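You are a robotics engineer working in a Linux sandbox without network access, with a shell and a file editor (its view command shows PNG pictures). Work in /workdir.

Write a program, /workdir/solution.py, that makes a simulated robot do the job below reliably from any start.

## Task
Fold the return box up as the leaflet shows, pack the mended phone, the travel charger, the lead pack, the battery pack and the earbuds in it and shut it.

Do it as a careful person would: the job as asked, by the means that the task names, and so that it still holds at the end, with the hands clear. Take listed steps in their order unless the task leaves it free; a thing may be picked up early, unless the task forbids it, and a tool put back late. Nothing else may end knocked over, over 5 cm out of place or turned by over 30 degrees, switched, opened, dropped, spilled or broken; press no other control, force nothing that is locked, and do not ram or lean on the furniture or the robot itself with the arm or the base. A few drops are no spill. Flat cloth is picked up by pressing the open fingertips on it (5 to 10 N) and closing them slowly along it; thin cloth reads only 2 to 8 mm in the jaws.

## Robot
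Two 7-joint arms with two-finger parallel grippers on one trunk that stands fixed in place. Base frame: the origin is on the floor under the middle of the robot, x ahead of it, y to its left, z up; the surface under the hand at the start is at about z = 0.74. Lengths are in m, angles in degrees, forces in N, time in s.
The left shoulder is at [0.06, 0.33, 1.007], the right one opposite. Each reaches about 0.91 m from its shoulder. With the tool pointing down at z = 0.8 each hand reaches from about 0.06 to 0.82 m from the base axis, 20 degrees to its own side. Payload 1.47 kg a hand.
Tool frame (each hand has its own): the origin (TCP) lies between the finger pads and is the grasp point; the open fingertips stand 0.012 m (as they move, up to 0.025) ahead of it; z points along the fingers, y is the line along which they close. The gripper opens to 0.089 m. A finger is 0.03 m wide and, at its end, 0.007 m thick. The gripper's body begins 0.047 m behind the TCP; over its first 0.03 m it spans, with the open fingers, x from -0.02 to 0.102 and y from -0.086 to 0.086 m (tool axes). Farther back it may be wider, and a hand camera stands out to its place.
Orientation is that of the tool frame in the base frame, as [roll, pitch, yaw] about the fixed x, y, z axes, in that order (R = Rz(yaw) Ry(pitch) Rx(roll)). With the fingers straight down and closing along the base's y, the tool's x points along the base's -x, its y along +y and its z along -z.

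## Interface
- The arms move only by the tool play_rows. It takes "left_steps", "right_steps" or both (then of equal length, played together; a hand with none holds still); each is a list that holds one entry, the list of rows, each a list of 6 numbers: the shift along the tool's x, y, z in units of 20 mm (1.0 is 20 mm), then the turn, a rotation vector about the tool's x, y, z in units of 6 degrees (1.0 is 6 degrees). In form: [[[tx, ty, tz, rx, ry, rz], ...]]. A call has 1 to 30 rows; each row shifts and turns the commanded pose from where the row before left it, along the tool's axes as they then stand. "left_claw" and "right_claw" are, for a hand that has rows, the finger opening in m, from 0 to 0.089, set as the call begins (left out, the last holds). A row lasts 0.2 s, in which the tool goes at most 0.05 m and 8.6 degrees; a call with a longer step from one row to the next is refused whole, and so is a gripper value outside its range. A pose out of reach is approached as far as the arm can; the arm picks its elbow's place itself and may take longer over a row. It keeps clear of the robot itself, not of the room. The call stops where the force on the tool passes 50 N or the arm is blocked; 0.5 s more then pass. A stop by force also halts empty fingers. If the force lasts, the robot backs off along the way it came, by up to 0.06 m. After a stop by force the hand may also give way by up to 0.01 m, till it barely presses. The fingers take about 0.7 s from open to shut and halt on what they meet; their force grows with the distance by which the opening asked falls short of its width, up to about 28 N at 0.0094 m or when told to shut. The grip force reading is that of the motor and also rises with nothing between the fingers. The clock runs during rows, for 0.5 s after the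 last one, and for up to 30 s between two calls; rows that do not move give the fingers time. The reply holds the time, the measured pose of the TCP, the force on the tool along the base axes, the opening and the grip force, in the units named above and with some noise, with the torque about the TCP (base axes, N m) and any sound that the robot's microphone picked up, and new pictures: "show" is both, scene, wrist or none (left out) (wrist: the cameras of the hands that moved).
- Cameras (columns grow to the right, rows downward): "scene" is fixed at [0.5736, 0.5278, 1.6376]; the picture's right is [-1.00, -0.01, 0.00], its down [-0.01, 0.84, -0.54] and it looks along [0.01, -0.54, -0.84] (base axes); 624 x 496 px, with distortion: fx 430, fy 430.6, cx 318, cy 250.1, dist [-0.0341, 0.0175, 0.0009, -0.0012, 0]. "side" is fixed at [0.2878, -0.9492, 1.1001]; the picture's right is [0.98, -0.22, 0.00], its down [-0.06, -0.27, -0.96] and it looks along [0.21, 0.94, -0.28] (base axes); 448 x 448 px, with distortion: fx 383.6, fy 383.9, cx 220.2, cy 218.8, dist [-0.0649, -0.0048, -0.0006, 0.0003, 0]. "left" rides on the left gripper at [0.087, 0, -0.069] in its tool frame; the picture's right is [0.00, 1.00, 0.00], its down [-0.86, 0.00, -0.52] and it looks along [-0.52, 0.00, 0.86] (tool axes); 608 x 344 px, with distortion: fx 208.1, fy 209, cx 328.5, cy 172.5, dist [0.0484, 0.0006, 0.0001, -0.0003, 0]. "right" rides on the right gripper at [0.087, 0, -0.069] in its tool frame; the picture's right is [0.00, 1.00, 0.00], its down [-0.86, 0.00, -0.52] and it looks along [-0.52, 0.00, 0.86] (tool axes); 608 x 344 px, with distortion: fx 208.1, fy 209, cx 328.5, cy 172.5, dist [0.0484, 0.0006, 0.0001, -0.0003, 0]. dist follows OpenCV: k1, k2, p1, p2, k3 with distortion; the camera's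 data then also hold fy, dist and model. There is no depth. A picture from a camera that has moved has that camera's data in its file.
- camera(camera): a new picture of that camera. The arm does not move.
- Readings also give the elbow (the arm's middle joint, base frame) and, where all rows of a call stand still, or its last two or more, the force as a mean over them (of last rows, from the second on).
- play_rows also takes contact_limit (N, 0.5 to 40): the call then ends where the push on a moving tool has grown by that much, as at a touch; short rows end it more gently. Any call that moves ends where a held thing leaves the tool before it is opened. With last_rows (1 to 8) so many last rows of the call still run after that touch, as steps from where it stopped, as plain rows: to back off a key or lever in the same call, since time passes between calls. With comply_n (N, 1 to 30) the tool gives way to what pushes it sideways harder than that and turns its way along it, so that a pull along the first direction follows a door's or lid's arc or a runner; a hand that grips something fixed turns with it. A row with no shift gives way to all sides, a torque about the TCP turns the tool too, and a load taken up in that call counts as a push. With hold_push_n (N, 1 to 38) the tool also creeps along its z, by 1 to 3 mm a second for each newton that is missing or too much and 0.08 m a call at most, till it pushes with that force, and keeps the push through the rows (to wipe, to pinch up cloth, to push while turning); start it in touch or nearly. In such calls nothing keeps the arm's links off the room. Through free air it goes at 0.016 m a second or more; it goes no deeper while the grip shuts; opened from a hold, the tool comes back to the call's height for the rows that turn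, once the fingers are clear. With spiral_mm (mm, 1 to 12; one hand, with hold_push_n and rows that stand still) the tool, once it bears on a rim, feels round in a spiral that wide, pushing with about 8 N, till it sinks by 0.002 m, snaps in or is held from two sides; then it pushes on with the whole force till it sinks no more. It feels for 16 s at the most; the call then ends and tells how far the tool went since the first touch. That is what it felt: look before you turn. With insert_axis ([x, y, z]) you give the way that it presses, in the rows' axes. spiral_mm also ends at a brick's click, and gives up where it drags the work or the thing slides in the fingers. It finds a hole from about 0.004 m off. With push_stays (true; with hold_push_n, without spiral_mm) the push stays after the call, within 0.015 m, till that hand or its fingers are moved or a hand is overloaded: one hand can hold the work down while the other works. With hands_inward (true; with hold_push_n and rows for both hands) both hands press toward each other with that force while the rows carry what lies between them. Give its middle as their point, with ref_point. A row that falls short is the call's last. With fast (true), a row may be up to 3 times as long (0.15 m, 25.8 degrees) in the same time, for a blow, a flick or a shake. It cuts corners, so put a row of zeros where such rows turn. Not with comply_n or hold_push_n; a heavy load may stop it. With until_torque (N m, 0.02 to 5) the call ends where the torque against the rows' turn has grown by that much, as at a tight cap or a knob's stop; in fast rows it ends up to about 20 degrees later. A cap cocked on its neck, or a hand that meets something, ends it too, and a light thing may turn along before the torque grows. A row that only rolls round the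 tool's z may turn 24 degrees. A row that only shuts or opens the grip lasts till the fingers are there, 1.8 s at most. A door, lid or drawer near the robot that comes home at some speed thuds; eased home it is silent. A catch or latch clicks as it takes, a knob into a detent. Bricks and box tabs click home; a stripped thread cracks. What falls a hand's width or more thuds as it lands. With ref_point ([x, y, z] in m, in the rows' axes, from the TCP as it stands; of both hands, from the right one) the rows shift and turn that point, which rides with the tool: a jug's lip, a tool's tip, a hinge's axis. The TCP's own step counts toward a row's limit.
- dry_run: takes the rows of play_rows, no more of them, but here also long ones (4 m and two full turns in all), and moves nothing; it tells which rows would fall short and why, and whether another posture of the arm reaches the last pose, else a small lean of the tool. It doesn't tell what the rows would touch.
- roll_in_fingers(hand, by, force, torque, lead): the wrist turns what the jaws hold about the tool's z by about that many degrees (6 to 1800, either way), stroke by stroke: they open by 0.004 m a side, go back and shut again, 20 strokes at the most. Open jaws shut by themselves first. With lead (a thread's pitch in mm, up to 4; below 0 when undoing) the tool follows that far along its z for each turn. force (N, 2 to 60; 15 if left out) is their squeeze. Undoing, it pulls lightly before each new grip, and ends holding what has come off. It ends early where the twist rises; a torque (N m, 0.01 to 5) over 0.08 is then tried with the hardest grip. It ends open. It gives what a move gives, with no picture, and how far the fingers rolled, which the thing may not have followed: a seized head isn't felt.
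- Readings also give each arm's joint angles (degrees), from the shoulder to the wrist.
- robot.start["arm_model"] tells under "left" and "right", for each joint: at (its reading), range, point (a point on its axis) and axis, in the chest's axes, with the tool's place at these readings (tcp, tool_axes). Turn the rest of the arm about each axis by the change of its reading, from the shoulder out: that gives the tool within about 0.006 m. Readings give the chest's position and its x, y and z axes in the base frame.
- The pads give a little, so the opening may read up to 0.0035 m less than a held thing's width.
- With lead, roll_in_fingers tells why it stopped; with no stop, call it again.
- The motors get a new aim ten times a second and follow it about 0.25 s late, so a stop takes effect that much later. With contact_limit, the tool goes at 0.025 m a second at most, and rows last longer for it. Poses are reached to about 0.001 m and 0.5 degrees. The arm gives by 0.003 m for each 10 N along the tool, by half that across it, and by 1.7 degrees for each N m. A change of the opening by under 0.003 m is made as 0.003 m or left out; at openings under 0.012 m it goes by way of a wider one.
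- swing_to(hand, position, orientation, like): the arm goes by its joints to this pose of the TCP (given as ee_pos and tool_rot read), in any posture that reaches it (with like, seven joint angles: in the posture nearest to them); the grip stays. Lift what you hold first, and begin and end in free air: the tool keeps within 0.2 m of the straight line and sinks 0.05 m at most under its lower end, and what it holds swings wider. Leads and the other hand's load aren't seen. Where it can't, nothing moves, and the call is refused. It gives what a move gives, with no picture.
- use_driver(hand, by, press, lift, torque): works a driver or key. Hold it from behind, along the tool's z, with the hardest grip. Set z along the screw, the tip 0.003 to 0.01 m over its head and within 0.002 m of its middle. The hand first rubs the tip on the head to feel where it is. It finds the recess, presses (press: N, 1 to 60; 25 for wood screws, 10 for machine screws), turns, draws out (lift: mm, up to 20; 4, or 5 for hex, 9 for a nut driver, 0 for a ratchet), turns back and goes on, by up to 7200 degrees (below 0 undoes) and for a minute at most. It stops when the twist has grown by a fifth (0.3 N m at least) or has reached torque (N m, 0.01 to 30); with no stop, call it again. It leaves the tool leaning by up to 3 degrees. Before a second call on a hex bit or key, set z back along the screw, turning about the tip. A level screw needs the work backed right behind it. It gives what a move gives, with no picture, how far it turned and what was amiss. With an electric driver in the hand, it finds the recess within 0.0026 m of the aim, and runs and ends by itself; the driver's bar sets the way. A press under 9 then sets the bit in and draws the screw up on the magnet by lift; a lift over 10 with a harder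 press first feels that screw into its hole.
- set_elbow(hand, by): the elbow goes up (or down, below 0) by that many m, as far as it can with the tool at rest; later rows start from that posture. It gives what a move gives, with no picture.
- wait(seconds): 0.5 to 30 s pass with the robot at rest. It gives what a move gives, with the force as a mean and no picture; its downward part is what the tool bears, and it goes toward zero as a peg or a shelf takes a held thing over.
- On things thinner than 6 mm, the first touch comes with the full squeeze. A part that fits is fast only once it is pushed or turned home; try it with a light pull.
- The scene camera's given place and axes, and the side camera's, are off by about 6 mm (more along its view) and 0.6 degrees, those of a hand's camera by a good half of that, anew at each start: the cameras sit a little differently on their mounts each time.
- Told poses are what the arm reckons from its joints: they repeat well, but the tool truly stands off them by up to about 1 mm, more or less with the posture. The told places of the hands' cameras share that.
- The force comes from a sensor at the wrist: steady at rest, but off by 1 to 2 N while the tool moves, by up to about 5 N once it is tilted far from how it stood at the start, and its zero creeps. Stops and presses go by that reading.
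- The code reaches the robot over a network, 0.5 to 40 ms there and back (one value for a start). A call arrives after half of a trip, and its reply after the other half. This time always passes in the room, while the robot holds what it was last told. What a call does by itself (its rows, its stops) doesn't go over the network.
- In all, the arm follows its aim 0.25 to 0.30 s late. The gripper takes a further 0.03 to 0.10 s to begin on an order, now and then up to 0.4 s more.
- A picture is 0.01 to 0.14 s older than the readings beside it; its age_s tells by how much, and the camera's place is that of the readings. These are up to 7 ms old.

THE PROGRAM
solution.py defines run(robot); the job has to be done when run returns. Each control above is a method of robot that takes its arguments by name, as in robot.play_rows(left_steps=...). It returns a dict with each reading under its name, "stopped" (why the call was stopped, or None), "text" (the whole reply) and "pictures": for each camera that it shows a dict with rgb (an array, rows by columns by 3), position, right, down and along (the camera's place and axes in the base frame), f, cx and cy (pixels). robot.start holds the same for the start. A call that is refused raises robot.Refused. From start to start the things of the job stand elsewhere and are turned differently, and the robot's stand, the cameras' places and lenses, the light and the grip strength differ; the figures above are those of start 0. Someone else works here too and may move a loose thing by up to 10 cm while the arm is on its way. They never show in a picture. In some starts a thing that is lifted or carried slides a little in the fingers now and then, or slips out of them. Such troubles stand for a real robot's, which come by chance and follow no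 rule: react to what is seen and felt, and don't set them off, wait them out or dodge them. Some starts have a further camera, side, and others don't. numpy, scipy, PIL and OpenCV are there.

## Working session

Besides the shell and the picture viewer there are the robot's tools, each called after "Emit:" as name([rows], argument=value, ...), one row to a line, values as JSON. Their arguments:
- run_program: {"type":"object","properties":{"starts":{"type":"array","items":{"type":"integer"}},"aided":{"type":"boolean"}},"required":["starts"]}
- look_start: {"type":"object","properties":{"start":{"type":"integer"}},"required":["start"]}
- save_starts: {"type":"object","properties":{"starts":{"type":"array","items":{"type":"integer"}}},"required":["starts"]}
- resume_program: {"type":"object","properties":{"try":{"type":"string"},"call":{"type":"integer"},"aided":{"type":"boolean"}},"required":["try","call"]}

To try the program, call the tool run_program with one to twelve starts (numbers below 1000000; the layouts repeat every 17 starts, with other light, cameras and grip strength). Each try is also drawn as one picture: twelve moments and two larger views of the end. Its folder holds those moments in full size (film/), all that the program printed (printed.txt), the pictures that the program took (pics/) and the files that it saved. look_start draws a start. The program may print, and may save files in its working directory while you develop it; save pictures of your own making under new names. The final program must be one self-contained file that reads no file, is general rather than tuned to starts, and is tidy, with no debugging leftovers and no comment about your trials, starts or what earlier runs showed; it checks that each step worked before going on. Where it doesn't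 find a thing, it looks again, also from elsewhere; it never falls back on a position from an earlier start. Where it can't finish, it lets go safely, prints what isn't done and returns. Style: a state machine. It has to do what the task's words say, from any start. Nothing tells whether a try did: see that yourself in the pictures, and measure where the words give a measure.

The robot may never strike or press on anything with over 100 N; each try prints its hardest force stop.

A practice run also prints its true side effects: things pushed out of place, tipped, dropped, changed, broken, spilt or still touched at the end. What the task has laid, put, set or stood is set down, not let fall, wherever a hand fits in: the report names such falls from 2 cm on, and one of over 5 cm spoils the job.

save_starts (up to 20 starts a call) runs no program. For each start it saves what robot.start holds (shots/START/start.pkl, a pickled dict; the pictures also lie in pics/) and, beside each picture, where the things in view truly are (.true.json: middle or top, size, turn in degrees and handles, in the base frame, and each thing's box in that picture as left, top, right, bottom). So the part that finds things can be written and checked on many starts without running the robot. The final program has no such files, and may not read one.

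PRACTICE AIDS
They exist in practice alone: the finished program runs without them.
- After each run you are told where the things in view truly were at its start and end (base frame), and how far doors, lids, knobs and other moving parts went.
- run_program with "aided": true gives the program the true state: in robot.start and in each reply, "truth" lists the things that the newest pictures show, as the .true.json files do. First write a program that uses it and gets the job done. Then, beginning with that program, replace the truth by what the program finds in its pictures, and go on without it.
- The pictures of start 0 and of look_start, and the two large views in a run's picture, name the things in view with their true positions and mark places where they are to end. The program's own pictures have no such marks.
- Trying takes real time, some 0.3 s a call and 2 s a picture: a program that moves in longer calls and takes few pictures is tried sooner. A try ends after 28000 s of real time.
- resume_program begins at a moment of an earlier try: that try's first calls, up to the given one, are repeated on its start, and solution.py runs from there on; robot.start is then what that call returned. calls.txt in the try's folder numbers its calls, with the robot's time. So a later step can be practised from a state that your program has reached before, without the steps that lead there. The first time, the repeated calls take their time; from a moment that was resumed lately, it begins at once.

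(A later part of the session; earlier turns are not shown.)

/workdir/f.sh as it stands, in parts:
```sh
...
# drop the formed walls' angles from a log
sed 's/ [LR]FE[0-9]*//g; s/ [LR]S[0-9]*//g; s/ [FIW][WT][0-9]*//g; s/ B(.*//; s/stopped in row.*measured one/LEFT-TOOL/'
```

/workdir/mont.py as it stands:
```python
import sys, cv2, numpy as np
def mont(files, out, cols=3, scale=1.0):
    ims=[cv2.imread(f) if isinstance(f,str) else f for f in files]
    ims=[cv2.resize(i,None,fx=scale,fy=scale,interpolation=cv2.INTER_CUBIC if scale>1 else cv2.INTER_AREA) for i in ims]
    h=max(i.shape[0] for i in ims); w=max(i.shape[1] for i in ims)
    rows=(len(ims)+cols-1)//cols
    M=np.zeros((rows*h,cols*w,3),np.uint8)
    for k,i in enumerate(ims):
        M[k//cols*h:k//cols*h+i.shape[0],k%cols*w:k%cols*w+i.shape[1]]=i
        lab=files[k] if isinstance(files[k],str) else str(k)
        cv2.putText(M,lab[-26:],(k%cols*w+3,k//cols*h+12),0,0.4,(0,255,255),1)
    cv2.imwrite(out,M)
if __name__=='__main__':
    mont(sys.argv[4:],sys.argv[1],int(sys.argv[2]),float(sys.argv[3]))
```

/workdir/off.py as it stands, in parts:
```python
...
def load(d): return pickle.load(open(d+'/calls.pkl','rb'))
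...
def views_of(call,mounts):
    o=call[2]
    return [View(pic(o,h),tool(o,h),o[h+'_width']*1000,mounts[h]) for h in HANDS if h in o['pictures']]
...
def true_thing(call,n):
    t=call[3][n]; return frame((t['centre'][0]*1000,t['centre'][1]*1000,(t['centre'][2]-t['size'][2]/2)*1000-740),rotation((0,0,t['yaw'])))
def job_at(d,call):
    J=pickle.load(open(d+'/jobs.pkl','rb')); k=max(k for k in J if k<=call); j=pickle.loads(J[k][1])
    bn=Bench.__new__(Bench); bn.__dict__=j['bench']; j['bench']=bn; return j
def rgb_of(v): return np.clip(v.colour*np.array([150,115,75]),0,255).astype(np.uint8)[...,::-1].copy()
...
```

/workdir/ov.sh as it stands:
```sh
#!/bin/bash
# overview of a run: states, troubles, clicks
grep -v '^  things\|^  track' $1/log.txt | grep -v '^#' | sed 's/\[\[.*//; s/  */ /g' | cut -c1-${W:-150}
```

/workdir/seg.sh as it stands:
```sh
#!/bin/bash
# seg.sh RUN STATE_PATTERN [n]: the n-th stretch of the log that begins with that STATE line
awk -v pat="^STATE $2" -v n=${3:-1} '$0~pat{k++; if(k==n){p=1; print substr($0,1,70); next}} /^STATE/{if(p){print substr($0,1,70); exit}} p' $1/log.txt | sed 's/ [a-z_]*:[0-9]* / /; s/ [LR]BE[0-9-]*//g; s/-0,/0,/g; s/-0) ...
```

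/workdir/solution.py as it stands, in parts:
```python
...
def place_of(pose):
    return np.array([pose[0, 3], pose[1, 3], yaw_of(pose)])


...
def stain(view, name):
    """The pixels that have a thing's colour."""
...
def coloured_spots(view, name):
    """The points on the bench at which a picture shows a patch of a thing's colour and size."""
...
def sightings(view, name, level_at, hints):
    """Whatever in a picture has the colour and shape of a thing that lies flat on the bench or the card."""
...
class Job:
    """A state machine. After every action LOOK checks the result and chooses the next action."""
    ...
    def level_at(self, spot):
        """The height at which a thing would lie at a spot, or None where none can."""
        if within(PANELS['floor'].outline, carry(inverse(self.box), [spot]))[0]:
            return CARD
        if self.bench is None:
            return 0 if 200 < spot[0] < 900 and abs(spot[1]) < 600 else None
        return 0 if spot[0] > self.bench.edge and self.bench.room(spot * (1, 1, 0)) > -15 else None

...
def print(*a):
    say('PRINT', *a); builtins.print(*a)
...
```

View /workdir/runs/053_start108/film.png

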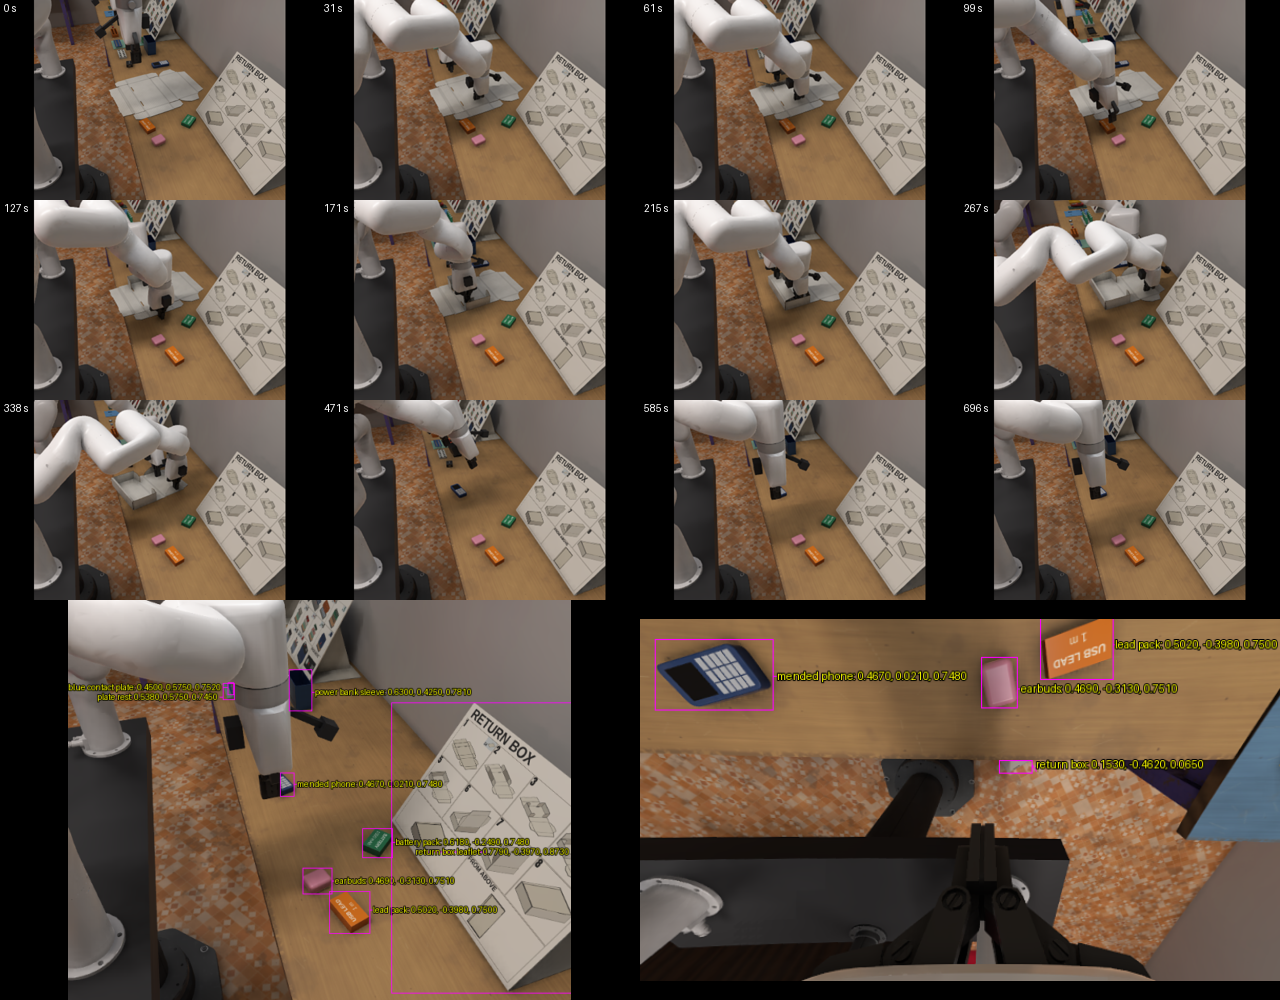

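```bash
cd /workdir && ./ov.sh runs/053_start110 | head -64; ./ov.sh runs/053_start111 | head -44;  ./ov.sh runs/053_start109 | head -30
```

```text
 locate left side err [ 1.2 -1.2 0.1] {} 
STATE SIDE left side call 21 24s [394.4 116. 11.1] 
 locate left side err [ 1. -0.6 -0.4] {} 
STATE SIDE right side call 49 88s [396. 116.6 9.6] 
 locate right side err [ 2.1 -1.4 -0.4] {} 
STATE FRONT_WALL front wall call 76 151s [396.3 116. 9.6] 
PRINT FRONT_WALL (front wall): the arm was held up: stopped in row 3 (left hand): the force on the tool passed its limit at 50 N (the readings are fro
 locate front wall err [ 1.7 -1.5 0.5] {} 
STATE FRONT_WALL front wall call 90 172s [397.9 116.8 9.5] 
 locate front wall err [ 1.5 -1.3 0.1] {} 
STATE PARK left wing call 137 240s [406.7 120.9 7.1] -> [406.7 120.9 7.1] 
 plan mended phone 17 left 44 [-61.1 13.5 -24.5] [620. 480. 28.9]
PRINT PARK (left wing): the load left the fingers
 locate left wing err [ 1.6 -1.3 0. ] {} 
STATE PARK left wing call 151 262s [406.8 120.9 7. ] -> [406.8 120.9 7. ] 
 plan mended phone 23 left 44 [-81. 4.4 -27.7] [620. 480. 9.]
 placed mended phone [ 257.8 327. -177. ] 398.5 3 tilt 0
 locate left wing err [ 2.1 -1.4 0.1] {} 
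STATE FOLD left wing call 167 289s [407.3 120.9 7.1] 
 locate left wing err [ 2.4 -0.3 -0.2] {} 
STATE FOLD right wing call 186 329s [407.4 122. 6.8] 
 locate right wing err [ 1.2 -0.8 0. ] {} 
STATE FOLD flap call 207 372s [407.3 121.4 7. ] 
 locate flap err [ 1.9 -0.3 -0.1] {} 
STATE RAISE_LID raising the lid call 237 419s [406.9 121.9 6.9] 
 locate raising the lid err [ 2. -1. 0.2] {'back wall': (21, 6), 'lid': (0, 28)} 
STATE RAISE_LID raising the lid call 251 448s [396.1 113.2 6.2] 
 locate raising the lid err [ 1.8 -0.7 0.4] {'back wall': (25, 7), 'lid': (0, 34)} 
STATE RAISE_LID raising the lid call 265 476s [389.9 108.5 5.4] 
 locate raising the lid err [ 1.5 -0.5 -0.3] {'back wall': (37, 6), 'lid': (0, 37)} 
STATE PACK packing call 279 504s [383.5 103.6 4.7] 
 plan mended phone 20 left 44 [-81. 4.4 -27.7] [ 413.4 106.1 -175.3]
PRINT PACK (packing): the load left the fingers
 locate packing err [ 1.3 -0.8 -0.5] {'back wall': (25, 6), 'lid': (0, 35)} 
STATE PACK packing call 293 527s [383.4 103.3 4.5] 
 plan mended phone 28 left 44 [-59.6 14.2 -24.2] [ 413.3 105.7 -175.5]
PRINT PACK (packing): something is in the way of the load
 locate packing err [ 67.9 -243.7 36.5] {'back wall': (25, 6), 'lid': (0, 28)} FAILED
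 locate packing err [ 67.9 -243.7 36.5] {'back wall': (25, 6), 'lid': (0, 28)} FAILED
PRINT LOOK (packing): the box is not in sight
 locate packing err [ 67.9 -243.7 36.5] {'back wall': (25, 6), 'lid': (0, 28)} FAILED
 locate packing err [ 67.9 -243.7 36.5] {'back wall': (25, 6), 'lid': (0, 28)} FAILED
PRINT LOOK (packing): the box is not in sight
 locate packing err [ 67.9 -243.7 36.5] {'back wall': (25, 6), 'lid': (0, 28)} FAILED
 locate packing err [ 67.9 -243.7 36.5] {'back wall': (25, 6), 'lid': (0, 28)} FAILED
PRINT LOOK (packing): the box is not in sight
 locate packing err [ 67.9 -243.7 36.5] {'back wall': (25, 6), 'lid': (0, 28)} FAILED
 locate packing err [ 67.9 -243.7 36.5] {'back wall': (25, 6), 'lid': (0, 28)} FAILED
PRINT LOOK (packing): the box is not in sight
 locate packing err [ 67.9 -243.7 36.5] {'back wall': (25, 6), 'lid': (0, 28)} FAILED
 locate packing err [ 67.9 -243.7 36.5] {'back wall': (25, 6), 'lid': (0, 28)} FAILED
PRINT LOOK (packing): the box is not in sight
 locate packing err [ 67.9 -243.7 36.5] {'back wall': (25, 6), 'lid': (0, 28)} FAILED
 locate packing err [ 67.9 -243.7 36.5] {'back wall': (25, 6), 'lid': (0, 28)} FAILED
PRINT LOOK (packing): the box is not in sight
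 locate packing err [ 67.9 -243.7 36.5] {'back wall': (25, 6), 'lid': (0, 28)} FAILED
 locate packing err [ 67.9 -243.7 36.5] {'back wall': (25, 6), 'lid': (0, 28)} FAILED
PRINT LOOK (packing): the box is not in sight
 locate packing err [ 67.9 -243.7 36.5] {'back wall': (25, 6), 'lid': (0, 28)} FAILED
 locate packing err [ 67.9 -243.7 36.5] {'back wall': (25, 6), 'lid': (0, 28)} FAILED
PRINT LOOK (packing): the box is not in sight
 locate packing err [ 67.9 -243.7 36.5] {'back wall': (25, 6), 'lid': (0, 28)} FAILED
 locate packing err [ 67.9 -243.7 36.5] {'back wall': (25, 6), 'lid': (0, 28)} FAILED
PRINT LOOK (packing): the box is not in sight
 locate left side err [1.7 1.1 0.4] {} 
STATE SIDE left side call 21 24s [445.1 -2.3 25.4] 
 locate left side err [ 0.9 0.9 -0.6] {} 
STATE SIDE right side call 51 90s [444.4 -2.9 25.4] 
 locate right side err [ 1.4 0.9 -0.5] {} 
STATE SLIDE front wall call 77 153s [444.9 -3.6 25.5] -> [417. 40. 4.] 
 locate front wall err [ 1.7 1.2 -0.5] {} 
STATE FRONT_WALL front wall call 87 168s [416.6 40.3 3.5] 
 locate front wall err [1.6 1.2 0.1] {} 
STATE PARK left wing call 133 234s [419.6 41.2 3.1] -> [419.6 41.2 3.1] 
 plan travel charger 6 left 42 [91. -0. -0.] [340. 280. 1.]
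 placed travel charger [-65.4 242.8 178. ] 215.7 88 tilt 0
 locate left wing err [1.8 1.2 0.1] {} 
STATE FOLD left wing call 149 260s [419.7 41.3 3.1] 
 locate left wing err [1.7 1. 0. ] {} 
STATE FOLD right wing call 170 303s [419.7 42.1 3. ] 
 locate right wing err [1.7 0.7 0.5] {} 
STATE FOLD flap call 189 343s [420.7 40.8 3.5] 
 locate flap err [1.5 1. 0.4] {} 
STATE RAISE_LID raising the lid call 209 375s [421.5 41.1 3.4] 
 locate raising the lid err [2.3 0.9 0.4] {'back wall': (22, 10), 'lid': (0, 23)} 
STATE RAISE_LID raising the lid call 222 399s [408.3 34. 4.4] 
 locate raising the lid err [1.8 1.1 0.4] {'back wall': (28, 12), 'lid': (0, 26)} 
STATE RAISE_LID raising the lid call 236 426s [397.7 29.3 5.4] 
 locate raising the lid err [1.7 1.3 0.6] {'back wall': (37, 15), 'lid': (0, 27)} 
STATE PACK packing call 249 449s [389.6 24.5 5.6] 
 plan mended phone 7 left 44 [-71.5 -0. -0. ] [419.4 27.4 5.6]
 placed mended phone [ 30.3 2.4 -180. ] 2.4 0 tilt 0
 locate packing err [1.6 1.3 0.6] {'back wall': (37, 15), 'lid': (0, 27)} 
STATE PACK packing call 265 474s [389.5 24.5 5.6] 
 plan travel charger 3 left 42 [91.3 -0. -0. ] [364.5 53.7 95.6]
 placed travel charger [-22.3 32.1 -89. ] 0.6 1 tilt 0
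 locate packing err [1.7 1.5 0.8] {'back wall': (28, 15), 'lid': (0, 27)} 
STATE PACK packing call 282 507s [389.5 24.7 5.8] 
 plan earbuds 13 right 48 [22.9 12.9 5.4] [370.6 -7.4 -84.2]
 placed earbuds [-17.5 -27.6 -89. ] 5.1 1 tilt 0
 locate packing err [1.8 0.9 0.6] {'back wall': (28, 15), 'lid': (0, 27)} 
STATE PACK packing call 298 535s [389.7 24.1 5.6] 
 plan lead pack 4 left 68 [-11.4 -0. -0. ] [400.6 -55.2 5.6]
PRINT PACK (packing): the lead pack is not where it was
 locate packing err [1.8 1.2 0.7] {'back wall': (28, 15), 'lid': (0, 27)} 
STATE PACK packing call 309 550s [389.7 24.4 5.7] 
PRINT PACK (packing): the lead pack is not in sight
 locate packing err [1.9 1.1 0.7] {'back wall': (28, 15), 'lid': (0, 27)} 
 locate left side err [0.3 1. 0.1] {} 
STATE SIDE left side call 21 24s [498. 30.1 19.1] 
 locate left side err [-0.1 1.4 0.3] {} 
STATE SLIDE right side call 48 88s [497.4 29.3 19.3] -> [429. 80. 8.] 
 locate right side err [0.3 0.9 0. ] {} 
STATE SIDE right side call 58 105s [429.1 80.9 8. ] 
 locate right side err [ 0.2 0.9 -0. ] {} 
STATE FRONT_WALL front wall call 87 169s [429. 80.9 8. ] 
PRINT FRONT_WALL (front wall): something lies beside the panel
 locate front wall err [0.1 0.7 0.3] {'inner wall': (0, 8)} 
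STATE FRONT_WALL front wall call 108 200s [432. 81.7 6.3] 
PRINT FRONT_WALL (front wall): something lies beside the panel
 locate front wall err [0.8 1. 0.3] {} 
STATE FRONT_WALL front wall call 131 233s [435.7 82.1 5.3] 
 locate front wall err [ 0.9 1.2 -0.2] {} 
STATE PARK left wing call 179 303s [438.8 85.3 4.8] -> [438.8 85.3 4.8] 
 plan travel charger 6 left 42 [ 6.9 -0. -0. ] [400. 340. 96.9]
 placed travel charger [-17.5 258.5 -88. ] 227.1 2 tilt 0
 locate left wing err [ 0.9 1. -0.2] {} 
STATE FOLD left wing call 195 326s [438.8 85.1 4.8] 
 locate left wing err [ 0.5 0.2 -0.4] {} 
STATE FOLD right wing call 215 369s [439.5 86.2 4.6] 
 locate right wing err [0.9 0.8 0.2] {} 
STATE FOLD flap call 237 414s [439.9 84.9 5.2] 
 locate flap err [0.6 0.6 0. ] {} 
STATE RAISE_LID raising the lid call 255 444s [440.6 85.6 5. ] 
 locate raising the lid err [ 5.3 0.4 -0.7] {} 
STATE PACK packing call 268 470s [439.3 82.9 5.3] 
 plan mended phone 7 left 44 [88.8 -0. -0. ] [469.2 85.7 5.3]
 placed mended phone [36.2 0.2 -1. ] 6.2 1 tilt 0
```

```bash
cd /workdir && ./seg.sh runs/053_start110 RAISE_LID | sed 's/ [LR]FE[0-9]*//g; s/ [LR]S[0-9]*//g' ; ./seg.sh runs/053_start111 RAISE_LID | sed 's/ [LR]FE[0-9]*//g; s/ [LR]S[0-9]*//g'; ./seg.sh runs/053_start110 FRONT_WALL | cut -c1-200;  ./seg.sh runs/053_start109 FRONT_WALL; for s in 106 107 108 109 110 111; do grep -h "back wall turns" runs/053_start$s/*.txt | head -1; done; ls runs/053_start110
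```

```text
STATE RAISE_LID raising the lid call 237 419s [406.9 121.9   6.9]   [[
#238 423s L(168,106,56.1) F(0,0,-1) w30.1 R(-57,-45,57.0) F(0,0,0) stops so far: 1, the hardest at 50 N | LLW94 FW89 WT91 IW88 B(405,122,7)
#239 425s R(-56,-44,50.3) F(0,-1,14) stops so far: 1, the hardest at 50 N | LLW94 FW89 WT91 IW88 B(406,123,7)
#240 427s L(167,106,6.4) F(0,0,0) w30.1 stops so far: 1, the hardest at 50 N | LLW94 FW89 WT91 LF54 IW88 B(406,123,7)
#241 428s L(168,106,6.6) F(1,2,0) w3.1 stops so far: 1, the hardest at 50 N | LLW90 FW89 WT91 LF54 IW88 B(406,122,7)
#242 434s L(71,112,110.6) F(8,8,3) w2.8 stops so far: 1, the hardest at 50 N | LLW88 FW90 L59 WT91 IW88 B(396,121,10)
#243 436s L(71,111,109.8) F(7,7,2) w2.8 R(-60,-45,49.9) F(-5,-4,15) stops so far: 1, the hardest at 50 N | LLW88 FW90 L58 WT91 IW88 B(396,120,10)
#244 438s L(135,104,75.4) F(-3,-4,0) w2.8 stops so far: 1, the hardest at 50 N | LLW90 FW89 L38 WT91 IW88 B(403,118,7)
#245 440s L(135,104,75.4) F(0,-1,0) w30.1 stops so far: 1, the hardest at 50 N | LLW90 FW89 L28 WT91 IW88 B(403,119,7)
#246 442s L(100,130,169.2) F(0,-1,0) w30.1 stops so far: 1, the hardest at 50 N | BW7 LLW90 FW89 WT91 IW88 B(403,119,7)
#247 443s L(100,130,169.0) F(0,0,0) w30.1 R(-59,-46,90.5) F(0,0,0) stops so far: 1, the hardest at 50 N | BW6 LLW90 FW89 WT91 IW88 B(394,114,6)
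#248 445s L(50,120,190.6) F(0,0,0) R(50,-119,190.5) F(1,0,0) stops so far: 1, the hardest at 50 N | RLW94 LLW90 LF53 B(394,114,6)
#251 448s L(50,120,190.5) F(0,0,0) R(50,-119,190.2) F(1,0,0) stops so far: 1, the hardest at 50 N | RLW94 LLW90 LF53 B(394,114,6)
  locate raising the lid err [ 2.  -1.   0.2] {'back wall': (21, 6), 'lid': (0, 28)} 
  things {'trav': '3,1', 'earb': '3,1', 'lead': '2,0', 'batt': '3,0', 'mend': '2,1'}
STATE RAISE_LID raising the lid call 251 448s [396.1 113.2   6.2]   [[
STATE RAISE_LID raising the lid call 209 375s [421.5  41.1   3.4]   [[
#210 379s L(169,106,56.8) F(0,-1,-1) w30.0 R(-57,-46,56.7) F(0,0,1) | LLW94 WT91 FW89 IW88 B(420,40,3)
#211 381s R(-56,-45,50.1) F(-1,0,15) | LLW94 WT91 FW90 IW88 B(420,41,3)
#212 382s L(168,105,6.8) F(0,-1,0) w30.0 | LLW94 WT91 LF44 FW90 IW88 B(420,41,3)
#213 384s L(170,106,7.0) F(1,0,0) w3.2 | LLW90 WT91 LF44 FW90 IW88 B(420,40,3)
#214 389s L(74,114,109.4) F(8,9,1) w3.2 | LLW86 L52 WT91 FW90 IW88 B(407,39,9)
#215 391s L(71,112,108.3) F(5,7,1) w3.2 R(-58,-48,50.2) F(-2,-5,14) | LLW86 L44 WT91 FW90 IW88 B(408,37,8)
#216 393s L(137,103,76.5) F(-2,-2,-1) w3.2 | LLW89 L24 WT91 FW89 IW88 B(414,35,4)
#217 395s L(138,105,76.9) F(0,0,0) w30.0 | LLW89 L23 WT91 FW89 IW88 B(414,35,4)
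#218 397s L(100,129,169.6) F(0,-1,-1) w30.0 | LLW89 BW13 WT91 FW89 IW88 B(413,35,4)
#219 398s L(101,129,169.7) F(0,-1,-1) w30.0 R(-59,-48,91.6) F(0,0,0) | LLW89 BW10 WT91 FW89 IW88 B(406,33,4)
#220 399s L(50,120,190.9) F(0,-1,0) R(51,-120,191.0) F(0,0,0) | LLW89 LF44 RLW96 B(406,33,4)
  locate raising the lid err [2.3 0.9 0.4] {'back wall': (22, 10), 'lid': (0, 23)} 
  things {'mend': '3,0', 'earb': '1,1', 'lead': '721,12', 'batt': '2,0', 'trav': '4,1'}
STATE RAISE_LID raising the lid call 222 399s [408.3  34.    4.4]   [[
STATE FRONT_WALL front wall call 76 151s [396.3 116.    9.6]   [[13, -
#77 157s L(-176,63,29.9) F(0,0,0) R(20,-50,4.7) F(0,0,0) | RS84 LFE81 RFE86 B(394,117,10)
#78 159s R(22,-49,3.3) F(0,-2,30) | RS84 LFE81 RFE86 B(396,118,10)
  track front wall err [ 0.9 -0.1 -0.1] {} 
#81 161s L(-177,62,2.8) F(0,0,0) | RS84 LFE81 RFE86 B(396,118,10)
#82 162s L(-177,62,2.9) F(0,0,0) | RS84 LFE81 RFE86 B(396,118,10)
#83 163s L(-176,62,0.1) F(0,-1,1) | RS84 LFE81 RFE86 B(396,118,10)
#84 164s L(-170,62,0.1) F(-1,4,13) stops so far: 1, the hardest at 50 N stopped in row 3 (left hand): the force on the tool passed its limit at 50 N (the readings are fro
PRINT FRONT_WALL (front wall): the arm was held stopped in row 3 (left hand): the force on the tool passed its limit at 50 N (the readings are from after the stop); the c
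#85 166s R(20,-50,169.2) F(0,0,0) stops so far: 1, the hardest at 50 N | LS84 RS84 LFE81 RFE86 B(396,118,9)
#86 168s L(-170,62,169.4) F(0,0,0) stops so far: 1, the hardest at 50 N | RS84 LFE81 RFE86 B(396,118,9)
#87 169s L(-170,62,169.5) F(0,0,0) R(21,-50,168.9) F(0,0,0) stops so far: 1, the hardest at 50 N | RS84 LFE81 RFE86 B(396,118,9)
#88 172s L(51,120,189.7) F(0,0,0) R(50,-120,189.9) F(1,0,0) stops so far: 1, the hardest at 50 N | LS84 RS84 LFE81 RFE86 B(396,118,9)
  locate front wall err [ 1.7 -1.5  0.5] {} 
  things {'mend': '1,1', 'trav': '3,2', 'earb': '3,1', 'lead': '2,0', 'batt': '3,1'}
STATE FRONT_WALL front wall call 90 172s [397.9 116.8   9.5]   [[18, -
STATE FRONT_WALL front wall call 87 169s [429.   80.9   8. ]   [[9, -2
#88 175s L(-175,62,29.7) F(0,0,0) R(20,-50,5.3) F(0,0,-1) | RFE85 RS84 LFE86 B(429,80,8)
#89 177s R(22,-49,2.6) F(0,-2,29) | RFE85 RS84 LFE86 B(430,81,8)
  track front wall err [-0.1  1.   0.2] {} 
#92 179s L(-176,63,2.7) F(0,0,0) | RFE85 RS84 LFE86 B(430,81,8)
#93 180s L(-176,63,2.8) F(0,0,0) | RFE85 RS84 LFE86 B(430,81,8)
#94 181s L(-176,63,-0.1) F(0,0,0) | RFE85 RS84 LFE86 B(430,81,8)
#95 182s L(-176,63,-1.2) F(0,0,0) | RFE85 RS84 LFE86 B(430,81,8)
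#96 184s L(-176,63,-2.1) F(0,0,0) | RFE85 RS84 LFE86 B(430,81,8)
#97 185s L(-168,64,-0.7) F(-7,0,1) | RFE85 RS84 LFE86 IW-1 B(431,82,8)
#98 188s L(-140,66,42.5) F(-14,7,13) | RFE85 RS84 LFE86 WT30 IW27 B(434,82,7)
#99 190s L(-178,63,28.0) F(0,0,0) | RFE85 RS84 LFE86 WT10 IW8 B(434,82,7)
  track front wall err [ 2.   1.1 -0.8] {'wall top': (0, 10), 'inner wall': (0, 8)} 
#102 192s L(-177,62,3.2) F(-3,-1,1) stopped in row 1 (left hand): the force on the tool changed by as much as was asked; the commanded pose now lies on the row's line, as
PRINT FRONT_WALL (front wall): something lies beside the panel
#103 194s L(-177,64,170.4) F(0,0,0) | RFE85 RS84 LFE86 WT10 B(434,82,7)
#104 196s R(11,-52,149.3) F(0,0,-1) | RFE85 RS84 LFE86 WT10 IW8 B(432,81,6)
#105 197s L(-177,63,170.5) F(0,0,0) R(12,-52,149.2) F(0,0,-1) | RFE85 RS84 LFE86 WT10 IW8 B(432,81,6)
#106 200s L(50,120,190.0) F(0,0,0) R(50,-120,191.4) F(0,-1,0) | RFE85 RS84 LS88 LFE86 B(432,81,6)
  locate front wall err [0.1 0.7 0.3] {'inner wall': (0, 8)} 
  things {'mend': '1,0', 'trav': '1,2', 'earb': '2,1', 'lead': '1,1', 'batt': '1,0'}
STATE FRONT_WALL front wall call 108 200s [432.   81.7   6.3]   [[10, 
calls.pkl
calls.txt
film
film.png
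jobs.pkl
log.txt
pics
printed.txt
solution.py
```

```bash
cd /workdir && cat > t18.py <<'EOF'
from off import *
import sys
d=sys.argv[1]; C=load(d); h=sys.argv[4] if len(sys.argv)>4 else 'left'
for k in range(int(sys.argv[2]),int(sys.argv[3])+1):
    n,a,o,t=C[k]
    if n=='camera': continue
    print(k,n,{x:(np.round(v[0],2).tolist() if x.endswith('steps') and len(v[0])<5 else len(v[0]) if x.endswith('steps') else v) for x,v in a.items()})
    print('   ',o['clock'],o[h+'_ee_pos'],o[h+'_tool_rot'],o[h+'_force'],o[h+'_wrist_torque'],o[h+'_joint angles'],o[h+'_elbow'], o['stopped'])
EOF
python3 t18.py runs/053_start110 77 85; python3 t18.py runs/053_start109 96 103; grep -n "something lies" -B3 runs/053_start109/log.txt | cut -c1-250; sed -n '/def raise_lid/,/def slide/p' runs/052_start103/solution.py
```

```text
77 play_rows {'left_claw': 0.0, 'right_claw': 0.0, 'left_steps': 16, 'right_steps': 16}
    156.9 [0.2125, 0.1482, 0.7943] [179.9, -0.4, 99.6] [0.1, -0.1, -0.3] [0.01, 0.02, 0.0] [18.9, -31.5, 41.7, 173.1, 34.8, 37.1, 126.5] [-0.0649, 0.3361, 1.2769] None
78 play_rows {'hold_push_n': 30, 'push_stays': True, 'insert_axis': [7.919490999943647e-19, 0.24192189559966765, 0.9702957262759965], 'right_steps': 8}
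    159.1 [0.2123, 0.1482, 0.7944] [179.9, -0.4, 99.5] [0.1, 0.0, -0.2] [0.0, 0.02, 0.0] [18.9, -31.5, 41.7, 173.1, 34.8, 37.1, 126.5] [-0.0649, 0.3361, 1.2769] None
81 play_rows {'contact_limit': 6, 'left_steps': [[0.06, 0.03, 1.35, 0.0, 0.0, -0.04]]}
    160.9 [0.2123, 0.1492, 0.7672] [-179.7, -0.1, 100.0] [0.0, 0.0, 0.2] [0.0, 0.01, 0.0] [18.3, -21.1, 42.4, 174.0, 34.0, 26.2, 127.4] [-0.0171, 0.3181, 1.2941] None
82 play_rows {'left_steps': [[0.0, 0.0, 0.0, 0.0, 0.0, -0.0], [0.0, 0.0, 0.0, 0.0, 0.0, -0.0], [0.0, 0.0, 0.0, 0.0, 0.0, -0.0]]}
    162.1 [0.2121, 0.1491, 0.7673] [-179.8, -0.1, 100.0] [0.1, 0.0, 0.0] [0.0, 0.02, 0.0] [18.5, -21.3, 42.3, 174.1, 34.2, 26.2, 127.4] [-0.0181, 0.319, 1.2938] None
83 play_rows {'left_steps': [[0.0, 0.0, 0.17, 0.0, 0.0, -0.0], [0.0, 0.0, 0.0, 0.0, 0.0, -0.0], [0.0, 0.0, 0.0, 0.0, 0.0, -0.0]]}
    163.3 [0.2128, 0.1493, 0.7645] [-179.8, 0.0, 100.0] [0.2, -0.5, 1.0] [-0.01, 0.0, 0.01] [18.1, -20.1, 42.6, 174.1, 34.1, 25.0, 127.3] [-0.012, 0.3159, 1.2952] None
84 play_rows {'left_steps': [[0.0, 0.15, 0.0, 0.0, 0.0, -0.0], [-0.0, 0.39, 0.0, 0.0, 0.0, 0.0], [0.0, -0.0, 0.0, 0.0, 0.0, -0.0], [0.0, -0.0, 0.0, 0.0, 0.0, -0.0]]}
    164.3 [0.2185, 0.15, 0.7645] [-179.7, 0.0, 100.0] [-2.0, 3.5, 12.8] [-0.17, -0.03, -0.02] [16.6, -19.2, 42.3, 173.5, 32.8, 24.7, 126.8] [-0.0068, 0.3131, 1.2959] stopped in row 3 (left hand): the force on the tool passed its limit at 50 N (the readings are from after the stop); the commanded pose is now the measured one
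85 play_rows {'right_steps': 7}
    166.3 [0.2186, 0.1498, 0.7645] [-179.8, 0.0, 100.0] [0.3, -0.1, 2.2] [0.0, 0.01, 0.0] [16.6, -19.2, 42.4, 173.5, 32.8, 24.6, 126.9] [-0.0081, 0.3131, 1.296] None
96 play_rows {'left_steps': [[0.0, -0.0, 0.04, 0.0, 0.0, 0.0], [0.0, -0.0, 0.0, 0.0, 0.0, 0.0], [0.0, -0.0, 0.0, 0.0, 0.0, 0.0]]}
    183.7 [0.2464, 0.1187, 0.7623] [179.8, -0.4, 98.5] [0.4, 0.2, -0.4] [-0.02, 0.08, 0.0] [2.6, -10.3, 51.9, 166.2, 21.3, 21.8, 132.5] [0.0379, 0.2899, 1.3009] None
97 play_rows {'left_steps': [[0.0, 0.15, -0.12, 0.0, 0.0, -0.0], [0.0, 0.39, 0.0, 0.0, 0.0, 0.0], [0.0, 0.0, 0.0, 0.0, 0.0, 0.0], [0.0, 0.0, 0.0, 0.0, 0.0, 0.0]]}
    185.1 [0.2547, 0.1215, 0.7637] [-179.7, -0.6, 98.2] [-7.4, -1.1, 0.9] [-0.09, 0.15, -0.01] [1.0, -9.6, 51.1, 165.3, 19.8, 22.7, 131.4] [0.043, 0.289, 1.3008] None
98 play_rows {'left_steps': 14}
    188.4 [0.2822, 0.1269, 0.8069] [-179.4, -1.0, 98.2] [-14.5, 5.3, 12.6] [0.1, 0.26, -0.09] [1.9, -17.8, 44.4, 160.6, 21.6, 35.5, 124.9] [0.005, 0.2949, 1.2969] None
99 play_rows {'left_steps': [[0.0, -1.43, 0.35, 0.0, 0.0, -0.0], [0.0, -0.71, 0.34, 0.0, 0.0, 0.0], [0.0, 0.0, 0.0, 0.0, 0.0, 0.0], [0.0, 0.0, 0.0, 0.0, 0.0, 0.0]]}
    189.8 [0.2449, 0.1187, 0.7924] [179.8, -0.4, 98.5] [0.1, 0.0, -0.2] [0.02, 0.03, -0.01] [8.3, -20.1, 47.2, 165.5, 27.9, 31.9, 127.9] [-0.012, 0.3021, 1.294] None
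102 play_rows {'contact_limit': 6, 'left_steps': [[0.33, 0.52, 1.25, 0.0, 0.0, 0.33]]}
    192.0 [0.2529, 0.126, 0.7676] [-179.8, -0.5, 96.3] [-3.3, -1.2, 1.1] [0.01, 0.04, 0.01] [3.0, -11.9, 49.5, 166.1, 22.6, 24.0, 127.3] [0.0309, 0.292, 1.3009] stopped in row 1 (left hand): the force on the tool changed by as much as was asked; the commanded pose now lies on the row's line, as far along as the tool got
103 play_rows {'left_steps': 7}
    193.9 [0.253, 0.1274, 0.9348] [179.8, -0.3, 96.4] [0.0, -0.2, 0.1] [0.03, 0.0, 0.0] [10.7, -43.7, 32.1, 153.8, 23.2, 67.0, 121.9] [-0.1131, 0.334, 1.249] None
91-#99 190s raise_front_wall:1453 L(-178,63,28.0) F(0,-0,-0) | RFE85 RS84 LBE81 RBE81 LFE86 WT10 IW8 B(434,82,7)
92-  track front wall err [ 2.   1.1 -0.8] {'wall top': (0, 10), 'inner wall': (0, 8)} 
93-#102 192s engage:1362 L(-177,62,3.2) F(-3,-1,1) stopped in row 1 (left hand): the force on the tool changed by as much as was asked; the commanded pose now lies on the row's line, as far a | RFE85 RS84 LBE81 RBE81 LFE86 WT8 IW8 B(434,82,7)
94:PRINT FRONT_WALL (front wall): something lies beside the panel
--
114-#122 223s raise_front_wall:1453 L(-178,63,27.7) F(0,0,0) | RFE85 RS84 LBE81 RBE81 LFE86 WT14 IW10 B(436,82,5)
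115-  track front wall err [ 3.1  1.6 -0.6] {'inner wall': (0, 10)} 
116-#125 225s engage:1362 L(-178,62,2.6) F(-2,0,1) stopped in row 1 (left hand): the force on the tool changed by as much as was asked; the commanded pose now lies on the row's line, as far a | RFE85 RS84 LBE81 RBE81 LFE86 WT12 IW9 B(436,82,5)
117:PRINT FRONT_WALL (front wall): something lies beside the panel
    def raise_lid(self):
        """Takes the lid by a wing and swings it up far enough for the back wall to stay raised."""
        self.together({'right': [raised(FLOOR_HOLD, height) for height in (90, 25, 11, 5)],
                       'left': [lifted_wing(0, 90), lifted_wing(0, 50)]}, {'right': 0, 'left': 30})
        self.arms.press('right', 15)
        start = self.folds.get('back wall', 0)
        self.follow('left', lifted_wing(start, 50), lifted_wing(start, 20), lifted_wing(start), pause=1)
        self.follow('left', jaws=0, pause=3)
        self.follow('left', *(lifted_wing(angle) for angle in np.linspace(start, 84, 11)))
        self.arms.wait(2)
        self.follow('left', *(lifted_wing(angle) for angle in (72, 60, 50, 42)))
        self.follow('left', jaws=30, pause=3)
        self.follow('left', lifted_wing(42, 50), fingertip((100, 130, 170), attitude(0)))
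        return State.LOOK

    def slide(self):
```

```bash
cd /workdir && grep -n "FLOOR_HOLD =" runs/052_start103/solution.py; grep "  things" runs/053_start111/log.txt | head -16 | cut -c1-120; cat > t19.py <<'EOF'
from off import *
import sys
d=sys.argv[1]; C=load(d); name=sys.argv[2]; ims=[]
for k in map(int,sys.argv[3:]):
    j=job_at(d,max(k,21)); J=Job.__new__(Job); J.__dict__=j
    for v in views_of(C[k],j['mounts']):
        im=rgb_of(v); im2=im.copy(); im2[stain(v,name)>0]=(255,0,255); ims+=[im,im2]
        print(k,'true',place_of(true_thing(C[k],name)),'edge',j['bench'].edge,[(s.round(),J.level_at(s)) for s in coloured_spots(v,name)],[(place_of(s.pose),round(s.support,2),round(s.share,2)) for s in sightings(v,name,J.level_at,[])])
cv2.imwrite('v/a.png',np.vstack([np.hstack(ims[i:i+2]) for i in range(0,len(ims),2)]))
EOF
sed -n 218,226p runs/053_start111/calls.txt | cut -c1-100;  sed -n 308,326p runs/053_start111/calls.txt | cut -c1-100
```

```text
928:FLOOR_HOLD = fingertip((20, -20, 0), attitude(-90, -10, -15))
  things {'mend': '2,1', 'trav': '3,0', 'earb': '1,0', 'lead': '721,12', 'batt': '2,0'}
  things {'mend': '3,1', 'trav': '2,2', 'earb': '1,1', 'lead': '721,12', 'batt': '2,0'}
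  things {'mend': '3,1', 'trav': '2,1', 'earb': '2,2', 'lead': '721,12', 'batt': '2,0'}
  things {'mend': '3,1', 'trav': '2,1', 'earb': '1,0', 'lead': '721,12', 'batt': '2,0'}
  things {'mend': '3,0', 'trav': '2,0', 'earb': '1,2', 'lead': '721,12', 'batt': '2,0'}
  things {'mend': '3,0', 'trav': '2,0', 'earb': '1,0', 'lead': '721,12', 'batt': '2,0'}
  things {'mend': '3,0', 'earb': '1,0', 'lead': '721,12', 'batt': '2,0', 'trav': '4,1'}
  things {'mend': '3,0', 'earb': '1,0', 'lead': '721,12', 'batt': '2,0', 'trav': '4,2'}
  things {'mend': '3,0', 'earb': '1,1', 'lead': '721,12', 'batt': '2,0', 'trav': '4,1'}
  things {'mend': '3,0', 'earb': '1,1', 'lead': '721,12', 'batt': '2,0', 'trav': '4,2'}
  things {'mend': '3,0', 'earb': '1,1', 'lead': '721,12', 'batt': '2,0', 'trav': '4,1'}
  things {'mend': '3,0', 'earb': '1,1', 'lead': '721,12', 'batt': '2,0', 'trav': '4,0'}
  things {'mend': '3,1', 'earb': '1,1', 'lead': '721,12', 'batt': '2,0', 'trav': '4,0'}
  things {'earb': '1,1', 'lead': '721,12', 'batt': '2,0', 'trav': '4,0', 'mend': '2,1'}
  things {'earb': '1,0', 'lead': '721,12', 'batt': '2,0', 'mend': '1,1', 'trav': '2,0'}
  things {'lead': '721,12', 'batt': '2,0', 'mend': '1,1', 'trav': '2,1', 'earb': '3,0'}
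218 396.8 s play_rows
219 397.7 s play_rows
220 399.4 s play_rows
221 399.4 s camera
222 399.5 s camera
223 403.0 s play_rows
224 405.1 s play_rows
225 406.2 s play_rows
226 407.9 s play_rows
308 549.9 s camera
309 550.0 s camera
310 552.9 s play_rows
311 552.9 s camera
312 552.9 s camera
313 555.2 s play_rows
314 555.2 s camera
315 555.2 s camera
316 557.3 s play_rows
317 557.3 s camera
318 557.3 s camera
319 559.3 s play_rows
320 559.4 s camera
321 559.4 s camera
322 560.2 s play_rows
323 560.9 s play_rows
324 561.6 s play_rows
325 564.0 s play_rows
326 564.0 s camera
```

```bash
cd /workdir && python3 t19.py runs/053_start111 'lead pack' 312 315 309
```

```text
312 true [ 342. -342. -113.] edge 272.0 [(array([ 343., -339.,   14.]), None), (array([245., 341.,  14.]), None), (array([ 261., -171.,   14.]), None), (array([242., 243.,  14.]), None), (array([258.,  58.,  14.]), None), (array([ 248., -310.,   14.]), None), (array([ 269., -378.,   14.]), None), (array([249., 179.,  14.]), None), (array([ 264., -460.,   14.]), None), (array([ 191., -605.,   14.]), None), (array([ 236., -221.,   14.]), None), (array([234., 123.,  14.]), None), (array([229., -16.,  14.]), None), (array([ 221., -369.,   14.]), None), (array([113., 471.,  14.]), None), (array([ 23., 509.,  14.]), None)] []
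315 true [ 342. -342. -113.] edge 272.0 [(array([ 351., -328.,   14.]), None), (array([ 261., -481.,   14.]), None), (array([ 271., -543.,   14.]), None), (array([259., -92.,  14.]), None), (array([ 214., -630.,   14.]), None), (array([246., 101.,  14.]), None), (array([245.,  31.,  14.]), None), (array([241., 146.,  14.]), None), (array([ 233., -248.,   14.]), None), (array([234., -27.,  14.]), None), (array([ 220., -556.,   14.]), None), (array([ 183., -590.,   14.]), None), (array([  99., -707.,   14.]), None), (array([ 121., -781.,   14.]), None)] []
309 true [ 342. -342. -113.] edge 272.0 [(array([ 343., -338.,   14.]), None), (array([272., 323.,  14.]), 0), (array([256., 235.,  14.]), None), (array([260., 157.,  14.]), None), (array([243., 336.,  14.]), None), (array([244.,  92.,  14.]), None)] []
```

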